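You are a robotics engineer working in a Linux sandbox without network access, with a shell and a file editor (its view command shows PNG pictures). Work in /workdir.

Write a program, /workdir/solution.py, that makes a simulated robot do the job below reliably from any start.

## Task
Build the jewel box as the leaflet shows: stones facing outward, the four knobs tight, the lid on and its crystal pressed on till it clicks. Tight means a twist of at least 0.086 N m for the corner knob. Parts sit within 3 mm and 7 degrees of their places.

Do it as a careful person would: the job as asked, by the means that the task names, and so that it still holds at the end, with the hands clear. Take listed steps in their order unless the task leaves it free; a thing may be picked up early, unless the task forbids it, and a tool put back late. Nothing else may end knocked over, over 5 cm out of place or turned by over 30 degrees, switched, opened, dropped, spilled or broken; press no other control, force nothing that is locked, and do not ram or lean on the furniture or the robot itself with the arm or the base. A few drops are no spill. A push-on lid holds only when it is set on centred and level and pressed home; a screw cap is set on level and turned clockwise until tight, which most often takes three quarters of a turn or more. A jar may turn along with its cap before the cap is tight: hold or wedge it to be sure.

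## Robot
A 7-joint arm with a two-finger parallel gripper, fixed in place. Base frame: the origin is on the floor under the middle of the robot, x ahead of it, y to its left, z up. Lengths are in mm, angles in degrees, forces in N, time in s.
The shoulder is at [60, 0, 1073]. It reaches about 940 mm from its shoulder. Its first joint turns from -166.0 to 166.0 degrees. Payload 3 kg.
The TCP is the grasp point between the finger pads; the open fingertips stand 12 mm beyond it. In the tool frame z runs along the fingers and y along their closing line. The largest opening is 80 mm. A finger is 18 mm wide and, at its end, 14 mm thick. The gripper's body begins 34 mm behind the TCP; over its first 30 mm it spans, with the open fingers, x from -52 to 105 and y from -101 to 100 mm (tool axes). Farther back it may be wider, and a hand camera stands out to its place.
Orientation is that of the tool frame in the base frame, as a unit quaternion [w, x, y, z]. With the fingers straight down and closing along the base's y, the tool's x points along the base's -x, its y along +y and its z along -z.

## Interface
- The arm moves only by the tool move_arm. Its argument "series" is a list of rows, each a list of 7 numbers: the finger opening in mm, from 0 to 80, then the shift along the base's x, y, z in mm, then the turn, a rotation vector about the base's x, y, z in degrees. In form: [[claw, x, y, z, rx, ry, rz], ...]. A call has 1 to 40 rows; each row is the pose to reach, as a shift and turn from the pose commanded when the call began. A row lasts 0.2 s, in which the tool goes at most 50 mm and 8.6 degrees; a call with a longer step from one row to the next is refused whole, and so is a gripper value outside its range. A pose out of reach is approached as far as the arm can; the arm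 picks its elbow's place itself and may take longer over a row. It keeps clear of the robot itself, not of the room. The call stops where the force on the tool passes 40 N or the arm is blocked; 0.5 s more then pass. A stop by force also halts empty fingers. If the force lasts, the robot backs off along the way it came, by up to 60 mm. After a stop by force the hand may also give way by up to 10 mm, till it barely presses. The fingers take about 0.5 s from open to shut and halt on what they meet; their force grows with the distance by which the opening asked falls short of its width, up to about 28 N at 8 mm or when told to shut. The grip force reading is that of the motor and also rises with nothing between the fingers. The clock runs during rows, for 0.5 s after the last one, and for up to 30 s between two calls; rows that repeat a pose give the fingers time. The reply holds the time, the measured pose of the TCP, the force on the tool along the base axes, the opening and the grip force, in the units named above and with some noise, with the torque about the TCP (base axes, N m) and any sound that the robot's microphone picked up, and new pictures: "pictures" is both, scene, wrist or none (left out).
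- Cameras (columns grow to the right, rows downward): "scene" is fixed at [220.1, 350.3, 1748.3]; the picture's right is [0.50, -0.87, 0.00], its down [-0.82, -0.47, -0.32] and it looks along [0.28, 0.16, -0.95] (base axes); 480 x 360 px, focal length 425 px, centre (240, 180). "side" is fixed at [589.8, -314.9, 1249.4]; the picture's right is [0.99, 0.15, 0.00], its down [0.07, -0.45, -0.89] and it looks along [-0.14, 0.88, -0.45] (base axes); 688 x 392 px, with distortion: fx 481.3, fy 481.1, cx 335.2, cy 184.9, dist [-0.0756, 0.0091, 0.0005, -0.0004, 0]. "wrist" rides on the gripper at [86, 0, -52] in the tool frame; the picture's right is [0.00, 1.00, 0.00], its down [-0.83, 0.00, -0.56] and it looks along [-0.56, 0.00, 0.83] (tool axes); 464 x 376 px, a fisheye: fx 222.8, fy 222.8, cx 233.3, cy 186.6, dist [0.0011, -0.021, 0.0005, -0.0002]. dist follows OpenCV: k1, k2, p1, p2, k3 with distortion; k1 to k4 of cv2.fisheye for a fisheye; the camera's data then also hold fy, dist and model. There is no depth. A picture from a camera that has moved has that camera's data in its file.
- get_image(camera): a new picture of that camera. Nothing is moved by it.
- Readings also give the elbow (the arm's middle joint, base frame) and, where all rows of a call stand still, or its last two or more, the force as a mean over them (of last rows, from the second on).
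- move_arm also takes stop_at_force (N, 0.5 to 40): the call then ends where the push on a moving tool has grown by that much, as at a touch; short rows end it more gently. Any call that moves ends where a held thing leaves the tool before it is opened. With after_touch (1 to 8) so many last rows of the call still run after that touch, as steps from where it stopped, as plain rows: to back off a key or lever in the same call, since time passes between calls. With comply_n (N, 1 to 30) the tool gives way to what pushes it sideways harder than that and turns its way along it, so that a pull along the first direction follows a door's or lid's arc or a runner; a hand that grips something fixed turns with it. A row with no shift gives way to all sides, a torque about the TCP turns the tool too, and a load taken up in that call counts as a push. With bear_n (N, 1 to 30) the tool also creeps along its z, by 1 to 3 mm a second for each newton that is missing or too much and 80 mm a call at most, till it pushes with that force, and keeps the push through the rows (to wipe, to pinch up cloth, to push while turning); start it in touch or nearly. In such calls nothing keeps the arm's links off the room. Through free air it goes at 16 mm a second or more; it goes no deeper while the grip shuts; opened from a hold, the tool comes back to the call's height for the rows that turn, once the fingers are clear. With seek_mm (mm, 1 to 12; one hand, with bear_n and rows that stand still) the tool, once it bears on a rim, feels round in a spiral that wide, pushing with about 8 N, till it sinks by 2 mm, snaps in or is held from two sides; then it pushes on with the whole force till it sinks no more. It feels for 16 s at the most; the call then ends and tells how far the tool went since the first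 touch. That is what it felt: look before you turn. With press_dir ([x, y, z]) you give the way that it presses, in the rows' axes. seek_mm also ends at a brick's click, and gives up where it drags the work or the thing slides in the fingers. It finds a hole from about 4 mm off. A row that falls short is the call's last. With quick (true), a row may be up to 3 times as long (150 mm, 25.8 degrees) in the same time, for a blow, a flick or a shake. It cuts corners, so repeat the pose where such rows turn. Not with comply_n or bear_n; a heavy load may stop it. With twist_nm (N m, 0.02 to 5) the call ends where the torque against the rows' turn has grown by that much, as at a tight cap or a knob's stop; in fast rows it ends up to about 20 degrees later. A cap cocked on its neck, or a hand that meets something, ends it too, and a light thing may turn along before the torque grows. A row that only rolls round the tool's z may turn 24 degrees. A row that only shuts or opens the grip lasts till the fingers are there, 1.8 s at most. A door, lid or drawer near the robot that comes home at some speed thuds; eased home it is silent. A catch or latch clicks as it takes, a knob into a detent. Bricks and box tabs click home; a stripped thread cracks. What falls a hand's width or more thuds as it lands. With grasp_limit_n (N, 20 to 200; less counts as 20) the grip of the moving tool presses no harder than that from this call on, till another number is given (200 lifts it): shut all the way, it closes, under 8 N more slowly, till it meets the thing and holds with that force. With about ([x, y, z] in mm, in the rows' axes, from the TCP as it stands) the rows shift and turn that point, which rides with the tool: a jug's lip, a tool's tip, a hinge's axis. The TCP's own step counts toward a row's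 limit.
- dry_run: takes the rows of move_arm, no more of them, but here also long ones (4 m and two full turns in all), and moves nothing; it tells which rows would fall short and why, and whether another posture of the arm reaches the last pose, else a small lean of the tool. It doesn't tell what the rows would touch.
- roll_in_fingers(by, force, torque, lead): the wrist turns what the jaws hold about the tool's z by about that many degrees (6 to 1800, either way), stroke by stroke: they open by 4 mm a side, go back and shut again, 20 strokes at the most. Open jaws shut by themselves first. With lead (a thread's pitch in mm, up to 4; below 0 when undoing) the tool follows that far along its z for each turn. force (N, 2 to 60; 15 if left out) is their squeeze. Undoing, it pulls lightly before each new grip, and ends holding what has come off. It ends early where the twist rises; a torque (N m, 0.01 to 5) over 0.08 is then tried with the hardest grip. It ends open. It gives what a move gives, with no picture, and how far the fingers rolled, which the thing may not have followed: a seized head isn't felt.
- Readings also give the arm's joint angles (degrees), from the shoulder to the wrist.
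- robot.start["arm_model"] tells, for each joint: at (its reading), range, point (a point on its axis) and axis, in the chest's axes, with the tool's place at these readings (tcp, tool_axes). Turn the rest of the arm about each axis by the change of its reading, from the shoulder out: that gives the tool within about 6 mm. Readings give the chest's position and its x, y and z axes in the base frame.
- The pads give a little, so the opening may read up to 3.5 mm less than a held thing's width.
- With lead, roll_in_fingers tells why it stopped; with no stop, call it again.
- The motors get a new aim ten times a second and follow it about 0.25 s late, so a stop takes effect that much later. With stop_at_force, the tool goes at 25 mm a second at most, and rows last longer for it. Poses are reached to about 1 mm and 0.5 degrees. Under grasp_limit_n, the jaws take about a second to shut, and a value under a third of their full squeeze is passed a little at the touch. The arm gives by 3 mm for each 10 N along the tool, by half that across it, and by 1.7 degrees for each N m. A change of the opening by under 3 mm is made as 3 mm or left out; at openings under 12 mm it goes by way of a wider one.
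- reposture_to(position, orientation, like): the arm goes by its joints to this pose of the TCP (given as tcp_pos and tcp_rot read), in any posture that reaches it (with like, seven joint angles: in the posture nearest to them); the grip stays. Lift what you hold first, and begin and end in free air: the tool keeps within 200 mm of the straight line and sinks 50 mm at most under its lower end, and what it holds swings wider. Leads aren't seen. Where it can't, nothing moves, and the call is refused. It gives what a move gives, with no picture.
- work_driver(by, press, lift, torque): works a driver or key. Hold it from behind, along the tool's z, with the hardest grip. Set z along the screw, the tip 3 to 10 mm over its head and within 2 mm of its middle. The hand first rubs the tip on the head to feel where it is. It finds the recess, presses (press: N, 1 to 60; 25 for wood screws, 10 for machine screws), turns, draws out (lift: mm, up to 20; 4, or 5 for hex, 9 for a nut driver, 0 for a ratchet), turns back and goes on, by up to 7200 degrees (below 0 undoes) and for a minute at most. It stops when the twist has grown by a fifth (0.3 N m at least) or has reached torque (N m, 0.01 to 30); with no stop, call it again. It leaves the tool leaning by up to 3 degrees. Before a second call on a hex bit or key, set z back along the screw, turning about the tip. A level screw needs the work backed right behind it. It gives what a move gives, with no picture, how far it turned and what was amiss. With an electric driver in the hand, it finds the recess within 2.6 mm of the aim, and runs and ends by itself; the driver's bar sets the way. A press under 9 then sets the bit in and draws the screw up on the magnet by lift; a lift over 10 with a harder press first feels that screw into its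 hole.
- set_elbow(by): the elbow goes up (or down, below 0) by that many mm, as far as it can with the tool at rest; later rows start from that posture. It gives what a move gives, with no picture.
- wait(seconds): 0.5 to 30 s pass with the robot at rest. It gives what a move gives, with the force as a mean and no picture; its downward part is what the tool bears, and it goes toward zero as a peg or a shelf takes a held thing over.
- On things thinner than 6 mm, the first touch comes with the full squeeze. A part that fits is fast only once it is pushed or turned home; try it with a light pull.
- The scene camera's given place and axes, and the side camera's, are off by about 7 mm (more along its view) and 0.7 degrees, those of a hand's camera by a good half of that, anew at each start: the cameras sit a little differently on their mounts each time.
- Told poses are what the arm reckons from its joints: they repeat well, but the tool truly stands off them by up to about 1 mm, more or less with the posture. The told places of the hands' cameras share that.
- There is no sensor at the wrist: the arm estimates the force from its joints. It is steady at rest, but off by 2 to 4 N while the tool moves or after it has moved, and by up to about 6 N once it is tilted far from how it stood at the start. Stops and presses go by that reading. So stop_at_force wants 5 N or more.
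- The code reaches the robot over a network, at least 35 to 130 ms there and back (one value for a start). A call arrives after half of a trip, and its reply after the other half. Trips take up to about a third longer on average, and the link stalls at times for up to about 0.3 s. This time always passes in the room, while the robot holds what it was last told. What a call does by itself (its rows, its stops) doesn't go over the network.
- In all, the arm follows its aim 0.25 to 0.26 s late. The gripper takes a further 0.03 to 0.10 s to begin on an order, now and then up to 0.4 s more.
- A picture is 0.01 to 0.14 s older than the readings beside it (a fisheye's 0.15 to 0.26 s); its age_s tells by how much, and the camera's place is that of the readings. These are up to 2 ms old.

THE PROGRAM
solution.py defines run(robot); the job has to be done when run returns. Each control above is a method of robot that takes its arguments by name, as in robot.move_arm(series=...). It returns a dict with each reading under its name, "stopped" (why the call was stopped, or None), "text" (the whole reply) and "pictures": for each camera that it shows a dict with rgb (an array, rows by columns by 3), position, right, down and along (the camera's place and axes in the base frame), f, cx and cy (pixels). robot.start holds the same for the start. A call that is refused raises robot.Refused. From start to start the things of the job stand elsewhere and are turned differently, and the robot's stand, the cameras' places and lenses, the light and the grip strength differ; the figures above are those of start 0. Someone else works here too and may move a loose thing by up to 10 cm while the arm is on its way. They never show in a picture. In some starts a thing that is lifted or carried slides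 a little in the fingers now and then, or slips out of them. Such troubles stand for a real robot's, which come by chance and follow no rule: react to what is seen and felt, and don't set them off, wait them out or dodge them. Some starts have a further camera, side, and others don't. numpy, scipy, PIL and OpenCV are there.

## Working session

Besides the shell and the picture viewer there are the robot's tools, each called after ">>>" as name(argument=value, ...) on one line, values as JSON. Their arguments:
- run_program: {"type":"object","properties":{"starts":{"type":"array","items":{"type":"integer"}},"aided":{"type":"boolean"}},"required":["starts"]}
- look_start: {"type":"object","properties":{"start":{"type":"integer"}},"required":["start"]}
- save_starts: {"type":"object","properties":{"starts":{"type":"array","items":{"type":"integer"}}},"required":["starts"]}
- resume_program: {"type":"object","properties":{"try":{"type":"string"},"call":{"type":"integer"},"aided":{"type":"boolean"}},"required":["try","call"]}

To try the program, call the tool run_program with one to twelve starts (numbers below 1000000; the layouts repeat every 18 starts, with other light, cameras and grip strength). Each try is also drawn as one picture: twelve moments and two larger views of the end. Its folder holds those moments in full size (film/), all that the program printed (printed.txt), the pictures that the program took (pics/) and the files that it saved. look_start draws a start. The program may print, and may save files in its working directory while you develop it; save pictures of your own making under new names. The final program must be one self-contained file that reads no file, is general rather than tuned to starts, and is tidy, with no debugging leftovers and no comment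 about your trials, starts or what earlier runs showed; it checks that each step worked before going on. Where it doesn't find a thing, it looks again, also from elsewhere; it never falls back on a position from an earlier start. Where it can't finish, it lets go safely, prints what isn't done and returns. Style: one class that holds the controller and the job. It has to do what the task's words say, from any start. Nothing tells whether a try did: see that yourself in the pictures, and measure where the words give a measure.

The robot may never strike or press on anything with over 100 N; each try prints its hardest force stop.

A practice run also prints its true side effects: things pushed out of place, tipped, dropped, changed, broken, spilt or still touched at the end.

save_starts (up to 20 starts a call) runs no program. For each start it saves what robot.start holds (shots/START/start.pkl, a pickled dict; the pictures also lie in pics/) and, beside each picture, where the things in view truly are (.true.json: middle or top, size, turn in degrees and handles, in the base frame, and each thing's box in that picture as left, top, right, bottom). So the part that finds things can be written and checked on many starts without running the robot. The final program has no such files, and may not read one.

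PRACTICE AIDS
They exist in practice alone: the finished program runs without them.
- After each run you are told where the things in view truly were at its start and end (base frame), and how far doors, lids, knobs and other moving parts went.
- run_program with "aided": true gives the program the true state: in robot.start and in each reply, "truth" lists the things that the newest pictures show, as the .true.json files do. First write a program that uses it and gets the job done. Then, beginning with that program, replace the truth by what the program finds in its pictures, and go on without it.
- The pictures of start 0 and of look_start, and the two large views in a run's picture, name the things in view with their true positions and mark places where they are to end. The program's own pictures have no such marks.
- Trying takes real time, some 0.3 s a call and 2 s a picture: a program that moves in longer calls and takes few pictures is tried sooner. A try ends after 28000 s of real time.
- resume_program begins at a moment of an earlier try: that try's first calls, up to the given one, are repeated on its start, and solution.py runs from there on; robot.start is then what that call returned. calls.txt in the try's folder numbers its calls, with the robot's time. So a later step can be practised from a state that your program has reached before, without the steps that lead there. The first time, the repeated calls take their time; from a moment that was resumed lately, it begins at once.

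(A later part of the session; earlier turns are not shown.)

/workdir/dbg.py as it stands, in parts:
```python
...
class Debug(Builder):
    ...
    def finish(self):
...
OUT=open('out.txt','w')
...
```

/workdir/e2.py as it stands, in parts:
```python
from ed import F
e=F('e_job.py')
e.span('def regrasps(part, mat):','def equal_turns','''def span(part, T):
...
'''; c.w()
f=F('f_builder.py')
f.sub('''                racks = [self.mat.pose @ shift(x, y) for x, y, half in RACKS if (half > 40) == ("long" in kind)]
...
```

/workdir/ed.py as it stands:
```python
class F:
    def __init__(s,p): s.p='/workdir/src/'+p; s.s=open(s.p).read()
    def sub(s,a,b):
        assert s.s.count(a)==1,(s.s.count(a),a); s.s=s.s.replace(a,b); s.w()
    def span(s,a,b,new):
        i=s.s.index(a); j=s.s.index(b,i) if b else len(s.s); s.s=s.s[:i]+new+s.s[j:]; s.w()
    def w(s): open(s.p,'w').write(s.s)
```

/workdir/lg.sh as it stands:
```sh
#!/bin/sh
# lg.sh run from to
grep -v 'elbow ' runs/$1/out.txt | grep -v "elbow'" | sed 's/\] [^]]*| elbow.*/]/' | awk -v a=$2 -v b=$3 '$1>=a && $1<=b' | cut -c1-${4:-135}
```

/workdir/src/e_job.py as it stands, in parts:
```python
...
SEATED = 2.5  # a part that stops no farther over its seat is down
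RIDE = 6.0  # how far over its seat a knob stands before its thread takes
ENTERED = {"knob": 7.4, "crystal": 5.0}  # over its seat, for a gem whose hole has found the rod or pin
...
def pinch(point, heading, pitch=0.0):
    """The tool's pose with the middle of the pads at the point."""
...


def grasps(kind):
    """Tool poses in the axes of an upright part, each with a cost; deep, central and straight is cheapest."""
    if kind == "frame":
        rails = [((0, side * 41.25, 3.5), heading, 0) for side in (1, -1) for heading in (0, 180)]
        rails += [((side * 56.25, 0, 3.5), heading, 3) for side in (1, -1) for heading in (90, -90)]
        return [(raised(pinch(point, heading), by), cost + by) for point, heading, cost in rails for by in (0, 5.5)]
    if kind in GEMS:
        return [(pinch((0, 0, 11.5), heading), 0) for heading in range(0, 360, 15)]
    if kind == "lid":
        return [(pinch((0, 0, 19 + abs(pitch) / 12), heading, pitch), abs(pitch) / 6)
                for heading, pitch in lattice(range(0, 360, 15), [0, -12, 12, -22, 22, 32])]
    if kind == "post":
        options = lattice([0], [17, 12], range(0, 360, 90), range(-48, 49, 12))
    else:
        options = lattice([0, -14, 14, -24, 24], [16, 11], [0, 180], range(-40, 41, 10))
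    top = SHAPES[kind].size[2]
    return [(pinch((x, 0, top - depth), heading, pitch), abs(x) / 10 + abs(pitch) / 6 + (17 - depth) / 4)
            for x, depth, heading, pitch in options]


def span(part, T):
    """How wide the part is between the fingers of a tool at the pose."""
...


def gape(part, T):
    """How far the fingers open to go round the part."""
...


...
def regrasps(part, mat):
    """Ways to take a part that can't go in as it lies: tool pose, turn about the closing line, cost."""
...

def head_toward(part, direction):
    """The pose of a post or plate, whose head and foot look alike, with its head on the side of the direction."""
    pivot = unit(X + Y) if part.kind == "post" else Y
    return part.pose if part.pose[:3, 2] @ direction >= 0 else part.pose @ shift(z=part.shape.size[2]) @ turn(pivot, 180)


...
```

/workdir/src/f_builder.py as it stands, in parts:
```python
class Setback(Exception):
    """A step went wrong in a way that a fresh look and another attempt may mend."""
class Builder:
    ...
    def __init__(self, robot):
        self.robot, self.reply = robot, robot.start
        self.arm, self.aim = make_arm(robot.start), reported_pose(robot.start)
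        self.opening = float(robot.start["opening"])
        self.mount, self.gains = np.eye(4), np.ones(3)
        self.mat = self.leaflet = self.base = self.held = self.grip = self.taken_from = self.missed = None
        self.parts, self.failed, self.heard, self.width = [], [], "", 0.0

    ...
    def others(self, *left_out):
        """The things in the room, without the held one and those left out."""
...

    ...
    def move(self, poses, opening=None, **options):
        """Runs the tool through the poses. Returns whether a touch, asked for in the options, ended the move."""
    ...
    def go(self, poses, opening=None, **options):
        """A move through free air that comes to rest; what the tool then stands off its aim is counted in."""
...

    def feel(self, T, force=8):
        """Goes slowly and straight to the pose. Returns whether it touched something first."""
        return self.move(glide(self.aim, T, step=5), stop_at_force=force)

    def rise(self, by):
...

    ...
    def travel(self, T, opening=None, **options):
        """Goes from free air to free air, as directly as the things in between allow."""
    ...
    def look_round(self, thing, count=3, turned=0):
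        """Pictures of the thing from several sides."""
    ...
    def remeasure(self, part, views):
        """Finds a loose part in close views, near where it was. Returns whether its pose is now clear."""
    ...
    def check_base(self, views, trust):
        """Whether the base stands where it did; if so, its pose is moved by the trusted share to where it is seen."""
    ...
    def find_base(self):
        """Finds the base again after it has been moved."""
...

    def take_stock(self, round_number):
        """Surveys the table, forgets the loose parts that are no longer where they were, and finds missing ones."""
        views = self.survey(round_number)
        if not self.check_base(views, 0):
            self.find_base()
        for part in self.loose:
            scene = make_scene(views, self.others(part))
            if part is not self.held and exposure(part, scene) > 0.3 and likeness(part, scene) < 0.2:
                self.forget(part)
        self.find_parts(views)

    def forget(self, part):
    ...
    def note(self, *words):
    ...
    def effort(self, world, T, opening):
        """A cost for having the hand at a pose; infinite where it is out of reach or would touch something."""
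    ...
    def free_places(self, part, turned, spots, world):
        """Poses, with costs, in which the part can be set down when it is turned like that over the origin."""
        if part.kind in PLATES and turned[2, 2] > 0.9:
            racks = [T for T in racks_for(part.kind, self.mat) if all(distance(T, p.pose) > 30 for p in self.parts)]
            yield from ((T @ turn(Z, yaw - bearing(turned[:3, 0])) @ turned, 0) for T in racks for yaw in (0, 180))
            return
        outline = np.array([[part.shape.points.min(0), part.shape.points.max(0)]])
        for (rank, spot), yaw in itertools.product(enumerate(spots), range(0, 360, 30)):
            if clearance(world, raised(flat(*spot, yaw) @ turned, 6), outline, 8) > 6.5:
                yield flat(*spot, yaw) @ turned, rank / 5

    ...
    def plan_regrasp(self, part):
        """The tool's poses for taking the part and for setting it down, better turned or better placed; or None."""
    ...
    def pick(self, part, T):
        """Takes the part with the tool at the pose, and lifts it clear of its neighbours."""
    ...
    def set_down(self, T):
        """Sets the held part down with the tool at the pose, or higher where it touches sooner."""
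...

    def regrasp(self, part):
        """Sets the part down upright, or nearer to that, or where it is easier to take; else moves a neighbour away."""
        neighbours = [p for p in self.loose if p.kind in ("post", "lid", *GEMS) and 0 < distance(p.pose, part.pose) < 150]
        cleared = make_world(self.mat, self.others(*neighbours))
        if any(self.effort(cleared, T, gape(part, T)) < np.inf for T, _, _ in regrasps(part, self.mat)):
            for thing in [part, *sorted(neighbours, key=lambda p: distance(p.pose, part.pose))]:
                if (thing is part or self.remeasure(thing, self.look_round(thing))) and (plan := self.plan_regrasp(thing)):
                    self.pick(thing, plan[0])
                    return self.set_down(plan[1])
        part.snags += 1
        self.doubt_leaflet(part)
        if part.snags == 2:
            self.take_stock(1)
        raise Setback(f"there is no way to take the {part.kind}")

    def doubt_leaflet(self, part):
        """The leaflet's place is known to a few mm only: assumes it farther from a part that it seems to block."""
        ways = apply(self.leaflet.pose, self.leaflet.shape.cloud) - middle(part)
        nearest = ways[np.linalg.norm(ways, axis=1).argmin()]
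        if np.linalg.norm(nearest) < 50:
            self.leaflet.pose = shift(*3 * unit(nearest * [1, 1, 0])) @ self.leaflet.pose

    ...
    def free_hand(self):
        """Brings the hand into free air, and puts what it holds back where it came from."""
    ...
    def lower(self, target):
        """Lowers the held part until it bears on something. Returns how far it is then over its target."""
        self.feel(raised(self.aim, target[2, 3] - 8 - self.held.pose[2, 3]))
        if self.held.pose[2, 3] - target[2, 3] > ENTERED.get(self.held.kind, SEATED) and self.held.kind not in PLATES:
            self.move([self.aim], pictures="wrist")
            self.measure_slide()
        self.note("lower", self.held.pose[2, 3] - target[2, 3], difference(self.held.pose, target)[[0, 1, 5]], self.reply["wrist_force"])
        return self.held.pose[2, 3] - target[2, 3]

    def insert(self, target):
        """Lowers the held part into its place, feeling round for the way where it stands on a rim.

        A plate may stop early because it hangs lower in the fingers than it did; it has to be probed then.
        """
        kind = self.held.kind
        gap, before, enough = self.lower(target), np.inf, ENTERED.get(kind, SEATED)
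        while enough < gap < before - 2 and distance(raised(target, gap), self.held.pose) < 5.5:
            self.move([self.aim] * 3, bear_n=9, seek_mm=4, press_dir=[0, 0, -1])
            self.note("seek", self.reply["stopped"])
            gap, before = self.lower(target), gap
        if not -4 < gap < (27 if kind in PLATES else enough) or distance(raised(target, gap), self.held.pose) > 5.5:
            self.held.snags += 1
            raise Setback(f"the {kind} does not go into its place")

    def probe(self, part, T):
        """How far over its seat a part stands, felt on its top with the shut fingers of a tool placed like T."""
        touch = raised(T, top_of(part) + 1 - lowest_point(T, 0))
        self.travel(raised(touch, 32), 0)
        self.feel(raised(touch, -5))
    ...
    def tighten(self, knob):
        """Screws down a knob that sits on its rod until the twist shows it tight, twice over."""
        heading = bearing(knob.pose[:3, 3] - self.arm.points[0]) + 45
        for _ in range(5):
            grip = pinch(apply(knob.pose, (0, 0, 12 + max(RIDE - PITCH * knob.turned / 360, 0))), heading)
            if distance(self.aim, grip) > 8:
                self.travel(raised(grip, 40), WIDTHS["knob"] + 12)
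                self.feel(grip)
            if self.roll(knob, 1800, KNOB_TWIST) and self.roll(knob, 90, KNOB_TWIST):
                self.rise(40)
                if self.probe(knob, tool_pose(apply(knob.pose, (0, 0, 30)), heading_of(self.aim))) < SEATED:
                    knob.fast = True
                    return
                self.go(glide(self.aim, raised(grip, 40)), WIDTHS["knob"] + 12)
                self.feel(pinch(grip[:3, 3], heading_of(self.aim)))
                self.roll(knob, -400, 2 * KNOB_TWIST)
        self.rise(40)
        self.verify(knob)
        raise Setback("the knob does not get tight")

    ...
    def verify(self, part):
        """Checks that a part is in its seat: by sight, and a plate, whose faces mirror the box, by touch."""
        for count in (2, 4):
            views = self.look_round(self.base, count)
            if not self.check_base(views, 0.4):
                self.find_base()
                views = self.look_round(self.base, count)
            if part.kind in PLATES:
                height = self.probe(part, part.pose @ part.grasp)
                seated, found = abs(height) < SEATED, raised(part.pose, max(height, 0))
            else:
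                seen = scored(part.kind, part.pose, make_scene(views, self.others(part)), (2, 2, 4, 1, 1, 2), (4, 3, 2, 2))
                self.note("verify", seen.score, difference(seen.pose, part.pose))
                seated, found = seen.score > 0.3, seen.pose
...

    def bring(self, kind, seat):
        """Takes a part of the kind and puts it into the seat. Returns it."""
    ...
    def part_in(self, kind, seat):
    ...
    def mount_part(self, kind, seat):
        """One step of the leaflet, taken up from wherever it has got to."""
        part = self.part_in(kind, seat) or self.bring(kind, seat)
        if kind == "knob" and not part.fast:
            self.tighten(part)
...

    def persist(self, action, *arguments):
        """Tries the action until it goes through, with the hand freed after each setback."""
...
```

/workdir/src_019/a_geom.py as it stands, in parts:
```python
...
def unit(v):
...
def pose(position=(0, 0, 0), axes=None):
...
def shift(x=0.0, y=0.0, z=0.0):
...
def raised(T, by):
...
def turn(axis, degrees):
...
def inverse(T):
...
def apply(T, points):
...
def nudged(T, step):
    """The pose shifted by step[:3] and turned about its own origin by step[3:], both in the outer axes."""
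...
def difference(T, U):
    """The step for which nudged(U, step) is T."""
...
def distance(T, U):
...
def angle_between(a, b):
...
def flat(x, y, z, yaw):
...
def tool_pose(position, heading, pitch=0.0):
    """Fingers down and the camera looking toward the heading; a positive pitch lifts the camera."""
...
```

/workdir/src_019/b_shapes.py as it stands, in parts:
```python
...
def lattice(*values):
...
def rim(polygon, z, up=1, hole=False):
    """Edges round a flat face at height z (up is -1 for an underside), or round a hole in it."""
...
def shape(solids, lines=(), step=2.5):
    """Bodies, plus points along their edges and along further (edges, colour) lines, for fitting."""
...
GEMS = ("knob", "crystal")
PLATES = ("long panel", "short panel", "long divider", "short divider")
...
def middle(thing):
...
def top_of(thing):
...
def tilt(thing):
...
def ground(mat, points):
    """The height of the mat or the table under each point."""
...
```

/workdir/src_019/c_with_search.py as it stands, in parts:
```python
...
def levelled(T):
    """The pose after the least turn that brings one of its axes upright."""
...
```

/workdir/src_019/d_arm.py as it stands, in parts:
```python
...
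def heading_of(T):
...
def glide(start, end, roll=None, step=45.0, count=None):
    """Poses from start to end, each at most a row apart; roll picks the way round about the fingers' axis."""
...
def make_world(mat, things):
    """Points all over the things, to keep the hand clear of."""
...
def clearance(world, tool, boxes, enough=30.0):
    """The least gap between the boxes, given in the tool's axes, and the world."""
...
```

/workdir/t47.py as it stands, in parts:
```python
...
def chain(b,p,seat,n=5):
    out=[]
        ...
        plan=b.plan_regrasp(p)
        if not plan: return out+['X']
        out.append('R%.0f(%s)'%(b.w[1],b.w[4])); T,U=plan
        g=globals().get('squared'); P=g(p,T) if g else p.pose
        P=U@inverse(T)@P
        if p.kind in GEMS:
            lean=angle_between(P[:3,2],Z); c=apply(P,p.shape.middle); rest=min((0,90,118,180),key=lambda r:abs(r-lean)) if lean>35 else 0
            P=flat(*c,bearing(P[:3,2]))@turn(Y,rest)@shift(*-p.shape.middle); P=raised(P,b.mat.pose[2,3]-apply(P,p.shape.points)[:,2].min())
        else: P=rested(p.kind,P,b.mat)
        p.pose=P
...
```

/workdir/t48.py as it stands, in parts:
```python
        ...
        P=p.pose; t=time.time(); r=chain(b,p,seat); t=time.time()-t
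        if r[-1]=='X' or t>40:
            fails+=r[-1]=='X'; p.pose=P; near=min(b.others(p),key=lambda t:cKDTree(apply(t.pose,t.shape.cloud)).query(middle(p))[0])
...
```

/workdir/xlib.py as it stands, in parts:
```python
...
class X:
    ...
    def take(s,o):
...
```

View /workdir/v/f1.png

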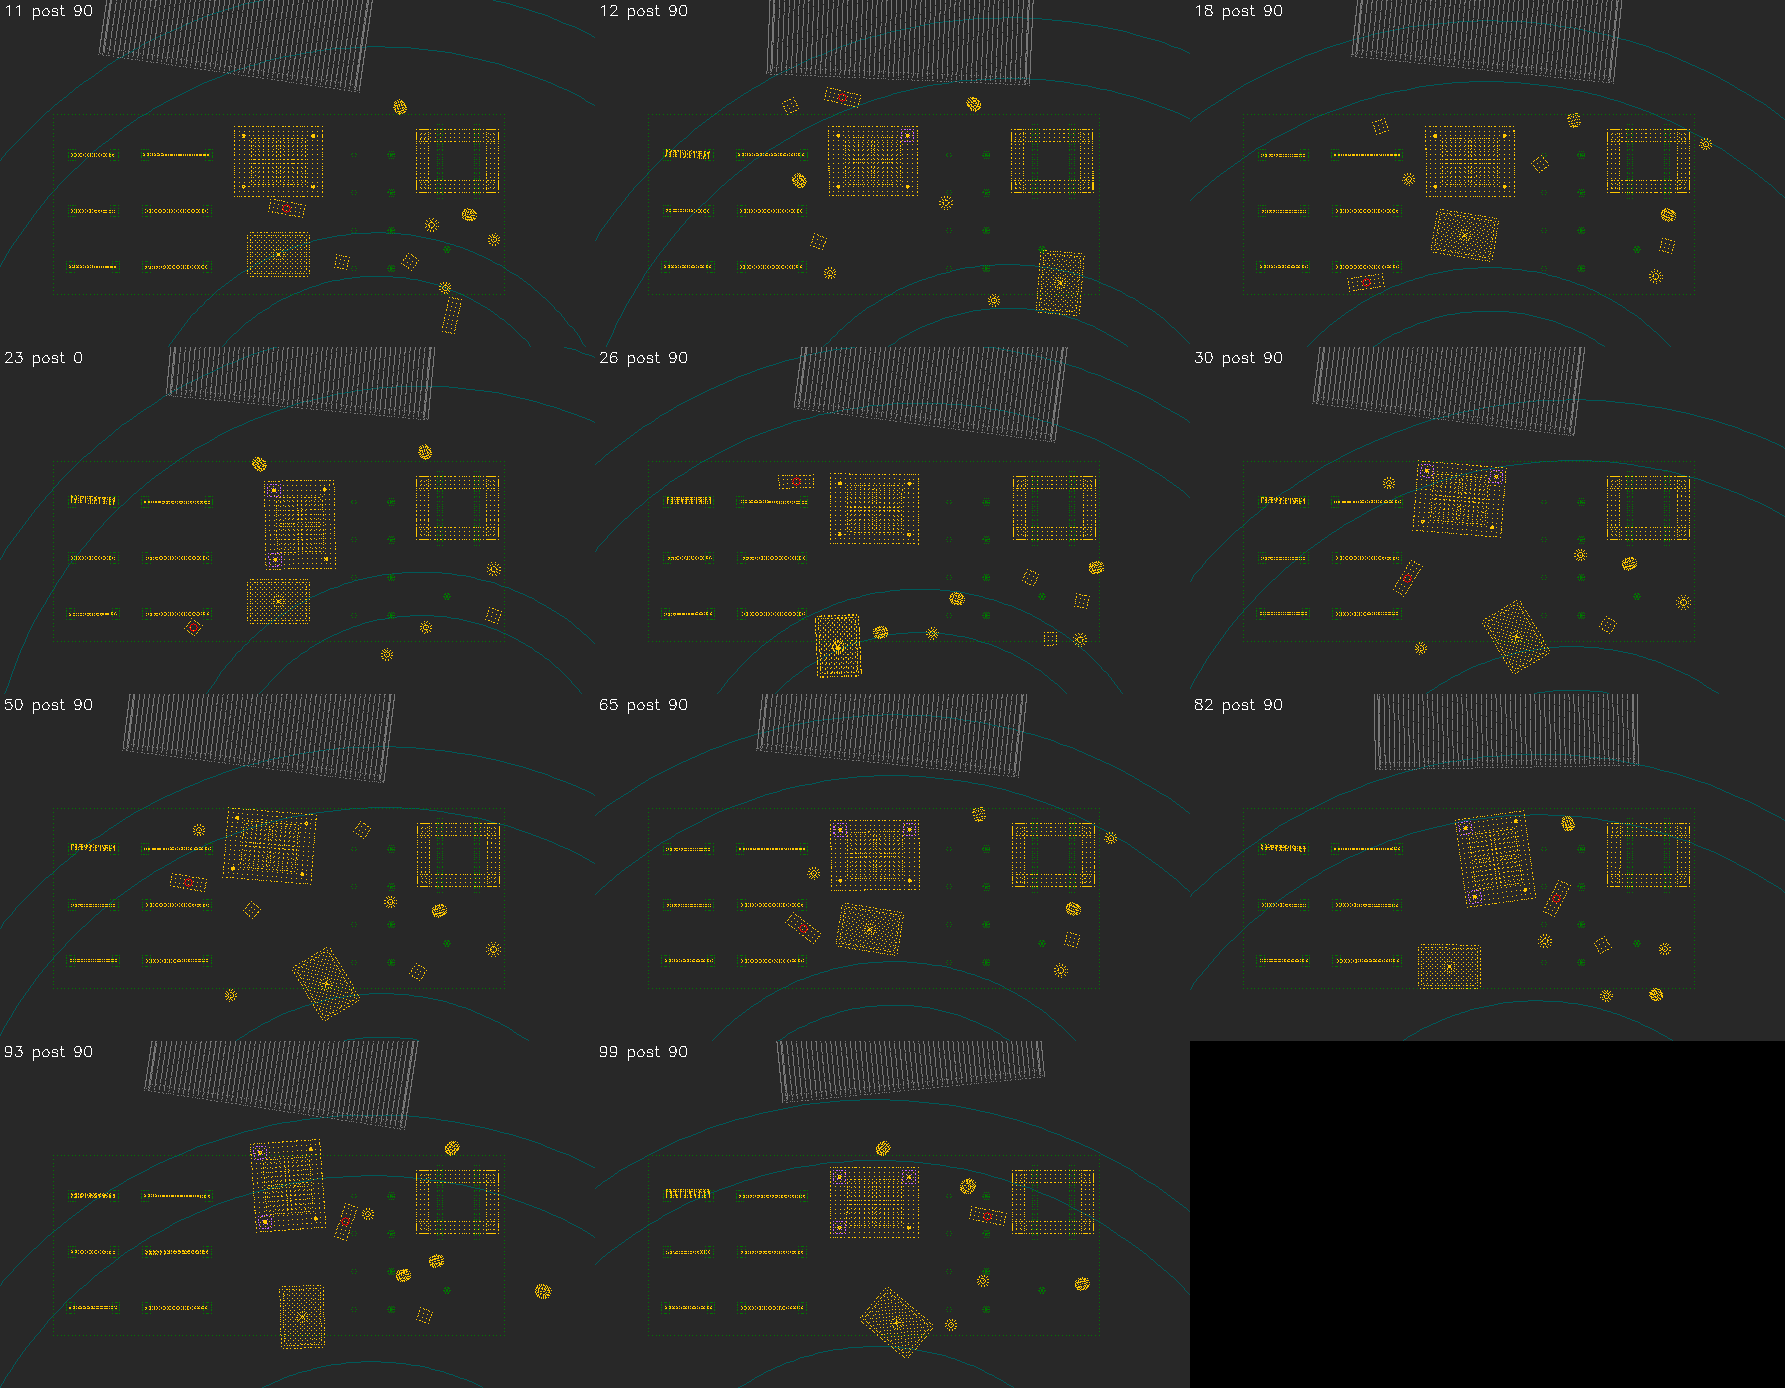

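View /workdir/v/f2.png

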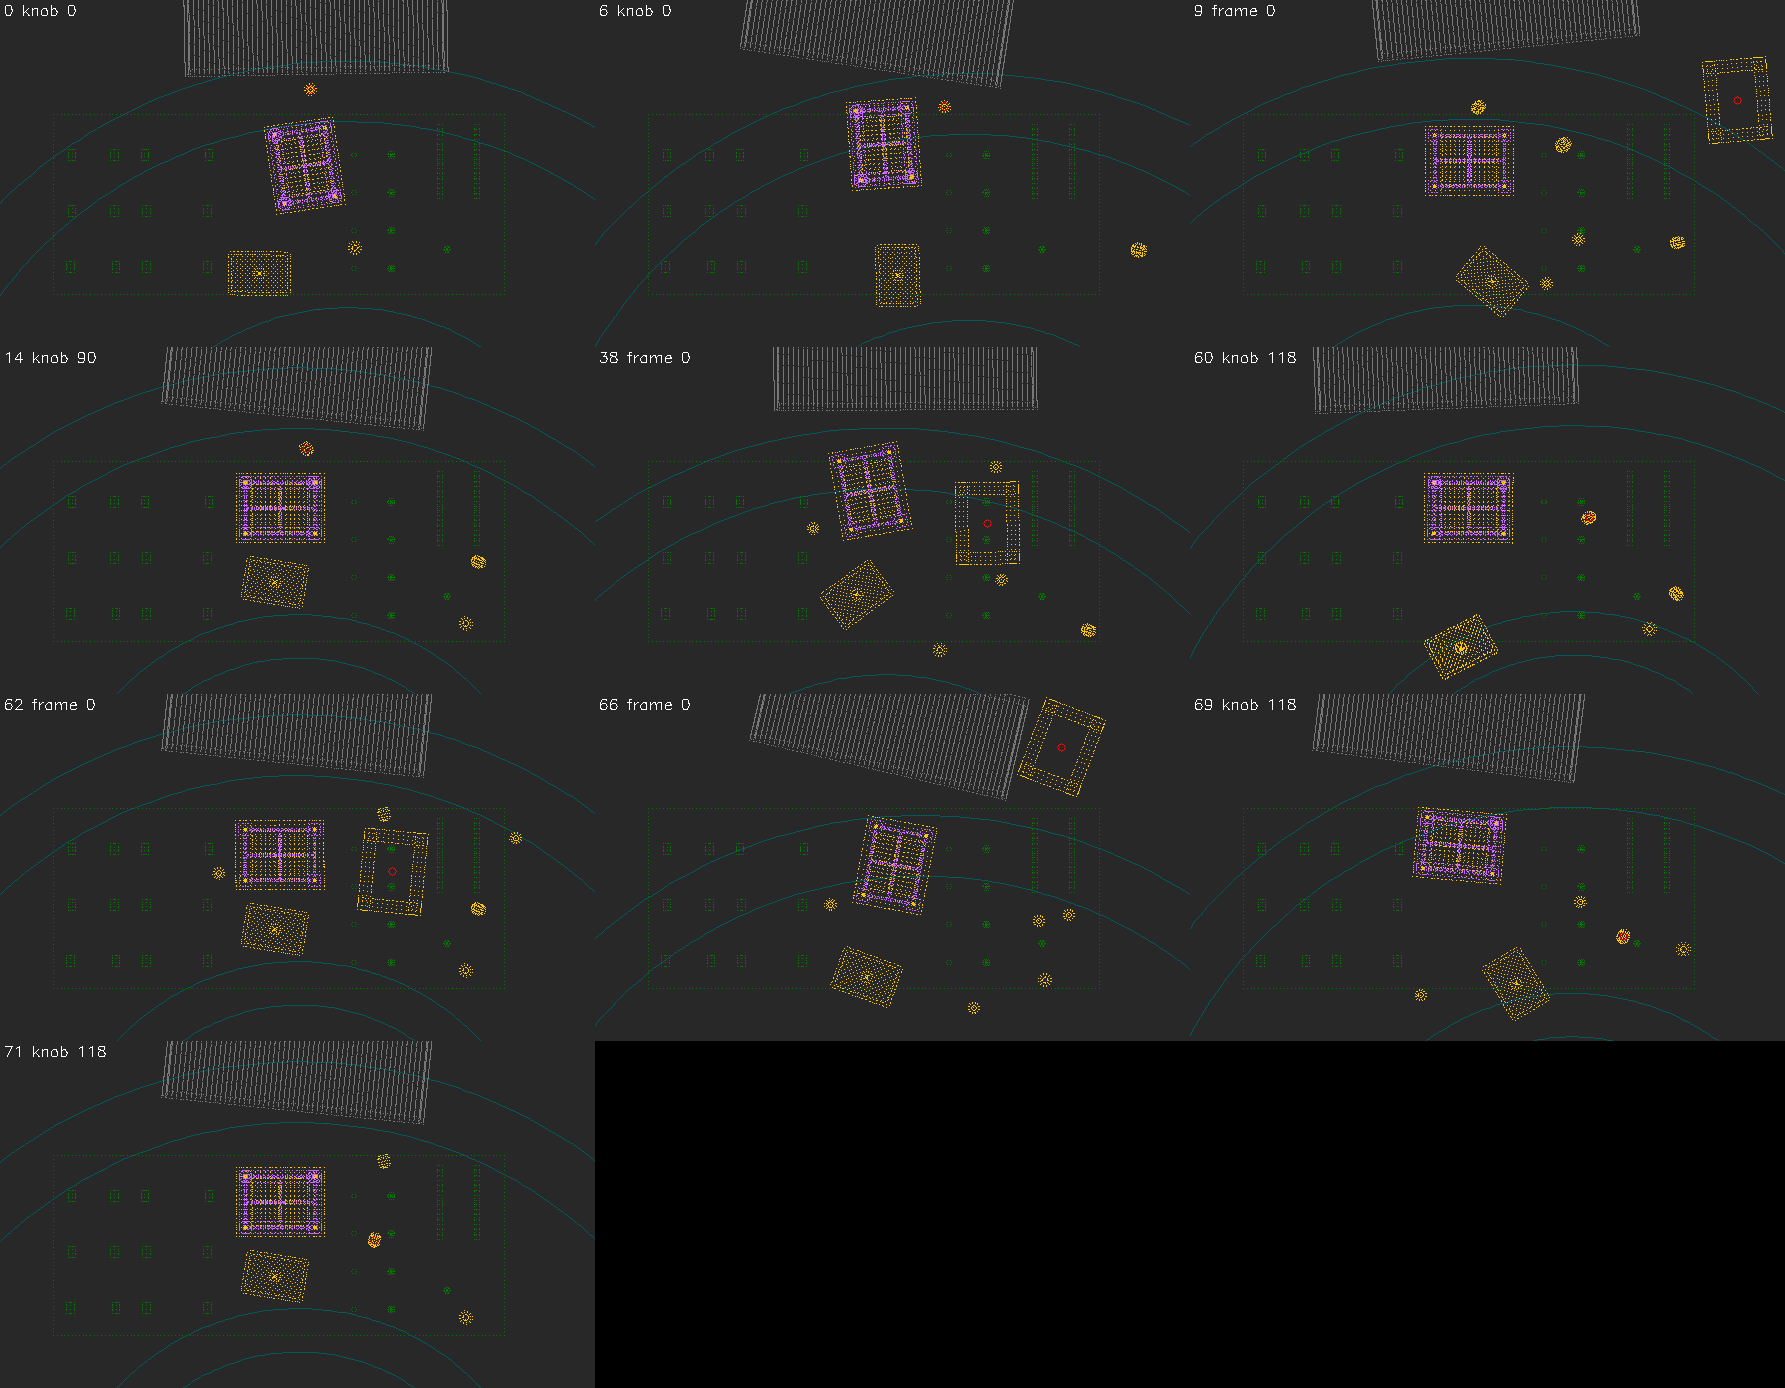

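```bash
cd /workdir && python - <<'E'
from ed import F
f=F('f_builder.py')
f.sub('''        outline = np.array([[part.shape.points.min(0), part.shape.points.max(0)]])
        for (rank, spot), yaw in itertools.product(enumerate(spots), range(0, 360, 30)):
            if clearance(world, raised(flat(*spot, yaw) @ turned, 6), outline, 8) > 6.5:
''','''        axes, outline = bounds(part, turned)
        for (rank, spot), yaw in itertools.product(enumerate(spots), range(0, 360, 30)):
            if clearance(world, raised(flat(*spot, yaw) @ axes, 6), outline, 8) > 6.5:
''')
f.span('    def regrasp(self, part):','    def doubt_leaflet(','''    def takable(self, part, *left_out):
        world = make_world(self.mat, self.others(*left_out))
        return any(self.effort(world, T, gape(part, T)) < np.inf for T, _, _ in regrasps(part, self.mat))

    def plan_drag(self, part):
        """The tool's pose with a shut fingertip on the part, and the shift that brings the part into the open; or None."""
        world, (axes, outline) = make_world(self.mat, self.others(part)), bounds(part, part.pose)
        holds = [T for T, swing, _ in regrasps(part, self.mat) if not swing]
        holds, steps = holds[::len(holds) // 40 | 1], []
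        for way in range(0, 360, 30):
            for length in range(10, 91, 10):
                step = turn(Z, way) @ shift(x=length) @ turn(Z, -way)
                if (clearance(world, raised(step @ axes, 1.5), outline) < 0
                        or ground(self.mat, apply(step, middle(part))) != ground(self.mat, middle(part))):
                    break
                if length % 30 == 0 and (ways := sum(self.effort(world, step @ T, gape(part, T) + 6) < np.inf for T in holds)):
                    steps.append((length / 30 - min(ways, 8), step))
        touches = [(T, cost + self.effort(world, T, 0)) for T, cost in fingertip_poses(part)]
        touches = [(T, cost) for T, cost in touches if cost < np.inf]
        plans = [(cost + more + max(self.effort(world, U, 0) for U in glide(T, step @ T, count=3)), T, step)
                 for more, step in steps for T, cost in touches]
        cost, *plan = min(plans, key=lambda plan: plan[0], default=[np.inf])
        self.note("drag", cost, len(steps), len(touches))
        return plan if cost < np.inf else None

    def drag(self, part, T, step):
        """Sets the shut fingers on the part, at the pose, and draws it along by the step."""
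        self.travel(raised(T, 35), 0)
        self.feel(raised(T, -4), 6)
        self.move(glide(self.aim, step @ self.aim, step=4), bear_n=7, press_dir=[0, 0, -1])
        part.pose = step @ part.pose
        self.rise(45)

    def regrasp(self, part):
        """Sets the part down upright, or nearer to that, or where it is easier to take.

        Where it can't be taken, the neighbour in the way is moved, or the part is drawn into the open.
        """
        near = [p for p in self.loose if p.kind in ("post", "lid", *GEMS) and 0 < distance(p.pose, part.pose) < 150]
        for thing in [part] if self.takable(part) else [p for p in near if self.takable(part, p)]:
            if (thing is part or self.remeasure(thing, self.look_round(thing))) and (plan := self.plan_regrasp(thing)):
                self.pick(thing, plan[0])
                return self.set_down(plan[1])
        part.snags += 1
        self.doubt_leaflet(part)
        if part.snags == 2:
            self.take_stock(1)
        elif plan := self.plan_drag(part):
            return self.drag(part, *plan)
        raise Setback(f"there is no way to take the {part.kind}")

''')
f.sub('''        return self.move(glide(self.aim, T, step=5), stop_at_force=force)
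''','''        near = nudged(T, np.r_[unit(difference(self.aim, T)[:3]) * min(slow, distance(self.aim, T)), 0, 0, 0])
        return self.move(glide(self.aim, near, step=5) + glide(near, T, step=2), stop_at_force=force)
''')
f.sub('''    def feel(self, T, force=8):
        """Goes slowly and straight to the pose. Returns whether it touched something first."""''','''    def feel(self, T, force=8, slow=8):
        """Goes straight to the pose, slowly, and the last stretch more so. Returns whether it touched something first."""''')
f.sub('self.feel(raised(self.aim, target[2, 3] - 8 - self.held.pose[2, 3]))','self.feel(raised(self.aim, target[2, 3] - 8 - self.held.pose[2, 3]), slow=17)')
e=F('e_job.py')
e.span('''        rails = [((0, side * 41.25''','    if kind in GEMS:','''        rails = [((x, side * 41.25, 3.5), heading, abs(x) / 4) for x, side, heading in lattice((0, -24, 24), (1, -1), (0, 180))]
        rails += [((side * 56.25, y, 3.5), heading, 3 + abs(y) / 4) for y, side, heading in lattice((0, -14, 14), (1, -1), (90, -90))]
        return [(raised(pinch(point, heading, pitch), by + abs(pitch) / 12), cost + by + abs(pitch) / 3)
                for point, heading, cost in rails for by, pitch in lattice((0, 5.5), (0, -20, 20))]
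''')
e.sub('''def head_toward(''','''def fingertip_poses(part):
    """Tool poses, with costs, in which the lowest edge of the shut fingers lies on the part's top."""
    spots = [(0, -41), (0, 41), (-56, 0), (56, 0)] if part.kind == "frame" else [(0, 0)]
    tops = [(*apply(part.pose, part.shape.middle + (x, y, 0))[:2], top_of(part)) for x, y in spots]
    return [(tool_pose(top, heading, pitch) @ shift(9 * np.sign(pitch), 0, -12), abs(pitch) / 10)
            for top in tops for heading, pitch in lattice(range(0, 360, 20), (0, -20, 20, 38))]


def bounds(part, T):
    """Level axes for the part at the pose, and the box round it in these."""
    points = apply(inverse(levelled(T)) @ T, part.shape.points)
    return levelled(T), np.array([[points.min(0), points.max(0)]])


def head_toward(''')
E
python - <<'E'
s=open('/workdir/t47.py').read()
s=s.replace("        if not plan: return out+['X']\n","""        if not plan:
            near=[q for q in b.loose if q.kind in ("post","lid",*GEMS) and 0<distance(q.pose,p.pose)<150]
            bl=[] if b.takable(p) else [q for q in near if b.takable(p,q) and b.plan_regrasp(q)]
            if bl: b.forget(bl[0]); out.append('N'); continue
            b.doubt_leaflet(p); plan=b.plan_drag(p)
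            if not plan: return out+['X']
            out.append('D%.0f(%.0f)'%(b.w[1],np.linalg.norm(plan[1][:3,3]))); p.pose=plan[1]@p.pose; continue
""").replace('n=5','n=6')
open('/workdir/t47.py','w').write(s)
s=open('/workdir/t48.py').read()
s=s.replace("if r[-1]=='X' or t>40:","if r[-1]=='X' or t>40 or len(sys.argv)>4:")
open('/workdir/t48.py','w').write(s)
E
timeout 560 python t48.py 1 100 post 11,12,18,23,26,30,50,65,82,93,99 > a.txt 2>&1 & timeout 560 python t48.py 2 100 knob,knob,crystal,lid,frame 0,6,9,14,38,60,62,66,69,71; wait; cat a.txt; grep -h "seen.*moved" runs/01[6789]*/out.txt | awk '{for(i=1;i<=NF;i++) if($i=="moved" && $(i+1)>25) print}' | cut -c1-100 | head -40
```

```text
0 ['X'] 10 14 knob 0 move mat [ 51. 186.] r754 leaflet 29 t13
6 ['X'] 15 14 knob 0.0 drop mat [114. 158.] r745 base 46 t13
9 ['I17'] 3 10 frame 0 move mat [433. 168.] r847 leaflet 189 t1
14 ['D2(30)', 'R36(2)', 'R15(0)', 'I3'] 16 13 knob 90.0 drop mat [ 44. 166.] r668 base 40 t21
38 ['N', 'I18'] 12 10 frame 0 move mat [183.  46.] r665 knob 83 t4
60 ['R26(1)', 'R3(0)', 'R17(0)', 'I3'] 17 13 knob 118.0 drop mat [194.  55.] r552 base 123 t5
62 ['I16'] 16 10 frame 0.0 drop mat [183.  43.] r566 knob 83 t0
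66 ['X'] 0 10 frame 0 move mat [303. 244.] r935 leaflet 68 t7
69 ['R26(5)', 'R3(0)', 'R19(0)', 'I3'] 6 12 knob 118.0 drop mat [248. -62.] r498 knob 80 t9
71 ['R26(2)', 'R4(0)', 'R14(0)', 'I3'] 16 13 knob 118.0 drop mat [154.   8.] r524 base 81 t5
3 of 100 78.28351163864136
11 ['D2(30)', 'R38(5)', 'R6(0)', 'I0'] 5 0 post 90.0 drop mat [13. -6.] r463 base 20 t4
12 ['D0(30)', 'R43(3)', 'R6(0)', 'I0'] 13 1 post 90 move mat [-51. 173.] r721 leaflet 37 t4
18 ['D-1(90)', 'R39(9)', 'R8(0)', 'I0'] 16 0 post 90.0 drop mat [-166. -126.] r425 long panel 23 t4
23 ['D-7(30)', 'I0'] 4 2 post 0 move mat [-138. -122.] r481 long panel 20 t11
26 ['D-7(30)', 'R12(0)', 'I0'] 11 0 post 90.0 drop mat [-125.  113.] r607 long divider 32 t7
30 ['D-6(60)', 'R28(2)', 'R5(0)', 'I1'] 6 2 post 90.0 drop mat [-99. -43.] r575 long panel 34 t10
50 ['X'] 6 0 post 90.0 drop mat [-146.   26.] r658 long panel 35 t3
65 ['D-4(90)', 'R11(0)', 'I0'] 16 2 post 90.0 drop mat [-114.  -48.] r477 long panel 35 t4
82 ['D-6(30)', 'R34(2)', 'R7(0)', 'I0'] 10 2 post 90.0 drop mat [141.   0.] r566 base 34 t4
93 ['N', 'R44(5)', 'R5(0)', 'I0'] 15 2 post 90.0 drop mat [108.  38.] r627 base 33 t3
99 ['D-7(30)', 'R31(1)', 'R6(0)', 'I0'] 3 3 post 90.0 drop mat [184.  48.] r636 frame 39 t6
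1 of 100 61.71329593658447
1504 seen knob True 0.83 moved 83 [ 1.3 -0.1  0. ] yaw -171.3 tilt 0/0 
 221 seen post True 0.82 moved 30 [-1.6 -0.7  2.1] yaw -1.6 tilt 90/90 
 298 seen post True 0.77 moved 26 [-0.4 -0.4  0.1] yaw 0.9 tilt 0/0 
 592 seen long panel True 0.45 moved 106 at [305.2 665.4 769. ] tilt 4 
1097 seen knob True 0.71 moved 103 [ 0.5 -0.  -0.8] yaw -65.4 tilt 90/90 
1236 seen lid True 0.93 moved 56 [ 1.3 -0.2 -0.7] yaw 0.1 tilt 0/0 
 141 seen post True 0.69 moved 106 at [630.  219.4 775.6] tilt 0 
 210 seen post True 0.51 moved 27 at [613.5 204.5 759.6] tilt 90 
1159 seen lid True 0.90 moved 96 [ 0.2  1.2 -0.4] yaw -0.1 tilt 0/0 
1006 seen knob True 0.83 moved 57 [-0.2 -0.2  0.4] yaw -35.6 tilt 0/0 
 968 seen knob True 0.83 moved 90 at [714.3 371.4 758.5] tilt 0 
 156 seen post True 0.68 moved 54 at [447.2 327.9 757.7] tilt 90 
  58 seen base True 0.62 moved 33 at [291.7 550.4 752.3] tilt 0 
 151 seen base True 0.67 moved 36 at [263.9 517.7 752.3] tilt 0 
```

```bash
cd /workdir && for r in runs/019*; do echo $r $(awk '/== knob/{k=1} /== lid/{k=0} k&&/ probe /{print $3}' $r/out.txt) '|' $(awk '/== knob/{k=1} /== lid/{k=0} k&&/ lower /{print $3}' $r/out.txt) '|' $(awk '/== lid/{k=1} k&&/ lower /{print $3}' $r/out.txt); done; grep -h "route" runs/019*/out.txt | head -20; sh lg.sh 019_start1811 709 960 150 | grep -v ' pre \| shut '
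```

```text
runs/019_start1800 -0.01 0.04 -0.15 -0.20 | 6.26 6.12 5.80 6.50 | -0.69 1.58
runs/019_start1801 -0.36 -0.16 -0.02 -0.32 | 6.17 6.49 5.72 5.83 | -0.79 1.65
runs/019_start1803 -0.01 0.41 0.18 0.16 | 6.19 6.46 6.59 6.37 | -0.59 1.91
runs/019_start1805 | |
runs/019_start1808 -0.09 0.28 0.19 -0.09 | 5.44 8.80 6.00 5.80 5.88 |
runs/019_start1809 | |
runs/019_start1811 1.97 1.48 1.53 1.72 | 5.76 5.80 5.61 6.06 | 3.88 -0.92 1.73
runs/019_start1813 | |
runs/019_start1815 0.13 -0.24 -0.27 0.21 | 6.76 6.42 5.54 6.30 | -0.70 1.88
runs/019_start1817 0.29 0.16 0.12 0.14 | 6.11 6.40 6.30 6.21 | 0.68 1.85
1083 route -3.13 22.32 
 709 probe 1.75 
 709 == long divider:8 t 1163 
 724 seen long divider True 0.89 moved 4 at [254.7 556.8 768.6] tilt 0 
 724 plan 0.77 
 738 grip 0.00 0.87 0.87 
 738 base 0.58 0.54 0.36 [-0.2  0.7  0. ] 
 744 lower 3.50 [ 0.4 -0.2  0. ] [-0.7 -1.4  5.6] 
 750 !! stopped in row 3: it sank and bears again, or is held from two sides; the commanded pose is now the measured one None [364.1 436.1 794.4] [-0.
 750 seek stopped in row 3: it sank and bears again, or is held from two sides; the commanded pose is now the measured one 
 751 lower -0.39 [-2.3  1.2  1.1] [ 0.2 -0.5  0.7] 
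 762 base 0.62 0.53 0.44 [ 0.5  0.2 -0.1] 
 770 probe 1.59 
 770 == short divider:9 t 1254 
 786 seen short divider True 0.89 moved 2 at [ 32.9 517.6 768.6] tilt 0 
 786 plan 6.06 
 804 grip 0.00 0.81 0.81 
 804 base 0.65 0.56 0.36 [-0.2 -0.4 -0.1] 
 810 lower 20.24 [-0.1  0.4  0. ] [ 1.6  0.8 -0.2] 
 828 seek None 
 829 lower -0.47 [-2.1 -2.2  1.5] [ 2.  -0.3  0.5] 
 839 base 0.59 0.50 0.45 [-0.3 -0.8  0.5] 
 848 probe 1.52 
 848 == frame:10 t 1396 
 862 seen frame True 0.86 moved 3 at [579.5 239.8 761.6] tilt 0 
 862 plan 0.20 
 878 grip 0.00 0.93 0.93 
 878 base 0.53 0.51 0.53 [-0.4 -0.9  0.1] 
 883 grip 0.00 0.89 0.89 
 883 lower 6.17 [-0.4 -0.1  0.4] [-2.7 -2.7 -1.7] 
 894 !! stopped in row 3: it sank and bears again, or is held from two sides; the commanded pose is now the measured one None [336.7 402.5 825.8] [-0.
 894 seek stopped in row 3: it sank and bears again, or is held from two sides; the commanded pose is now the measured one 
 895 lower 0.28 [-1.4 -1.   0.1] [-0.4  0.1  0.2] 
 907 base 0.62 0.57 0.43 [-0.6  0.2 -0.5] 
 907 verify 0.82 [-0.7 -0.8  1.1 -0.5  0.2 -0.1] 
 907 == knob:11 t 1477 
 919 seen knob True 0.80 moved 3 at [300.7 225.2 757.2] tilt 0 
 919 plan 5.65 
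 935 grip 0.00 0.81 0.81 
 935 base 0.74 0.67 0.40 [-0.6  0.3 -0.2] 
 938 lower 5.76 [ 0.3 -0.  -0.2] [-0.1  0.3 -0.2] 
 953 roll 150.00 None 844.90  
```

```bash
cd /workdir && python - <<'E'
from ed import F
f=F('f_builder.py')
f.span('''        kind = self.held.kind
        gap, before, enough''','''        if not -4 < gap <''','''        kind = self.held.kind
        gap, enough = self.lower(target), ENTERED.get(kind, SEATED)
        for x, y in ASIDES:
            if gap > enough:
                self.jolted = True
                self.rise(3)
                self.go([raised(target @ shift(x, y), gap + 3) @ inverse(self.grip)])
                gap = self.lower(target)
        if gap > enough:
            self.go([raised(target, gap + 1) @ inverse(self.grip)])
            self.move([self.aim] * 3, bear_n=9, seek_mm=3, press_dir=[0, 0, -1])
            self.note("seek", self.reply["stopped"])
            gap = self.lower(target)
''')
f.sub('''        """Lowers the held part into its place, feeling round for the way where it stands on a rim.
''','''        """Lowers the held part into its place; where it stands on a rim, tries a little to each side and feels round.
''')
f.sub('''self.parts, self.failed, self.heard, self.width = [], [], "", 0.0''','''self.parts, self.failed, self.heard, self.width, self.jolted = [], [], "", 0.0, False''')
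f.sub('''    def take_stock(self, round_number):''','''    def measure_base(self):
        """Takes the base's pose afresh from all sides, as it may have been jolted."""
        views = self.look_round(self.base, 4)
        if not all(self.check_base(views, 1) for _ in range(2)):
            self.find_base()
        self.jolted = False

    def take_stock(self, round_number):''')
f.sub('''        part = self.part_in(kind, seat) or self.bring(kind, seat)
''','''        if self.jolted:
            self.measure_base()
        part = self.part_in(kind, seat) or self.bring(kind, seat)
''')
f.sub('heading_of(self.aim))) < SEATED:','heading_of(self.aim))) < PROBED:')
f.sub('abs(height) < SEATED','abs(height) < PROBED')
e=F('e_job.py')
e.sub('''RIDE = 6.0''','''PROBED = 3.3  # the same for a part whose top is felt with the fingertips
ASIDES = [(0, 1.4), (0, -1.4), (1.4, 0), (-1.4, 0), (1.8, 1.8), (-1.8, -1.8), (1.8, -1.8), (-1.8, 1.8)]
RIDE = 6.0''')
E
cat > x8.py <<'E'
class Drags(Debug):
    def build(self):
        self.persist(self.prepare)
        done=set()
        for part in sorted(self.loose,key=lambda p:-tilt(p)):
            key=(part.kind,tilt(part)>45)
            if part.kind in PLATES or part.kind=='frame' or key in done: continue
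            done.add(key)
            try:
                if not self.remeasure(part,self.look_round(part)): continue
                plan=self.plan_drag(part)
                if not plan: continue
                T,step=plan
                if len(done)%2:
                    world=make_world(self.mat,self.others(part))
                    c=[U for U,k in fingertip_poses(part) if k>1 and self.effort(world,U,0)<2 and self.effort(world,step@U,0)<2]
                    if c: T=c[len(done)%len(c)]
                before=middle(part); self.note('DRAG',part.kind,tilt(part),'lean',angle_between(T[:3,2],-Z),step[:3,3])
                self.drag(part,T,step)
                self.remeasure(part,self.look_round(part)); self.note('WENT',middle(part)-before,tilt(part))
            except (Setback,self.robot.Refused) as e:
                self.note('SETBACK',e); self.free_hand()
def run(robot):
    b=Drags(robot)
    try: b.build()
    except Exception: traceback.print_exc(file=OUT); print('CRASH')
    b.finish()
E
sh mk.sh x8.py
```

```text
(no output)
```

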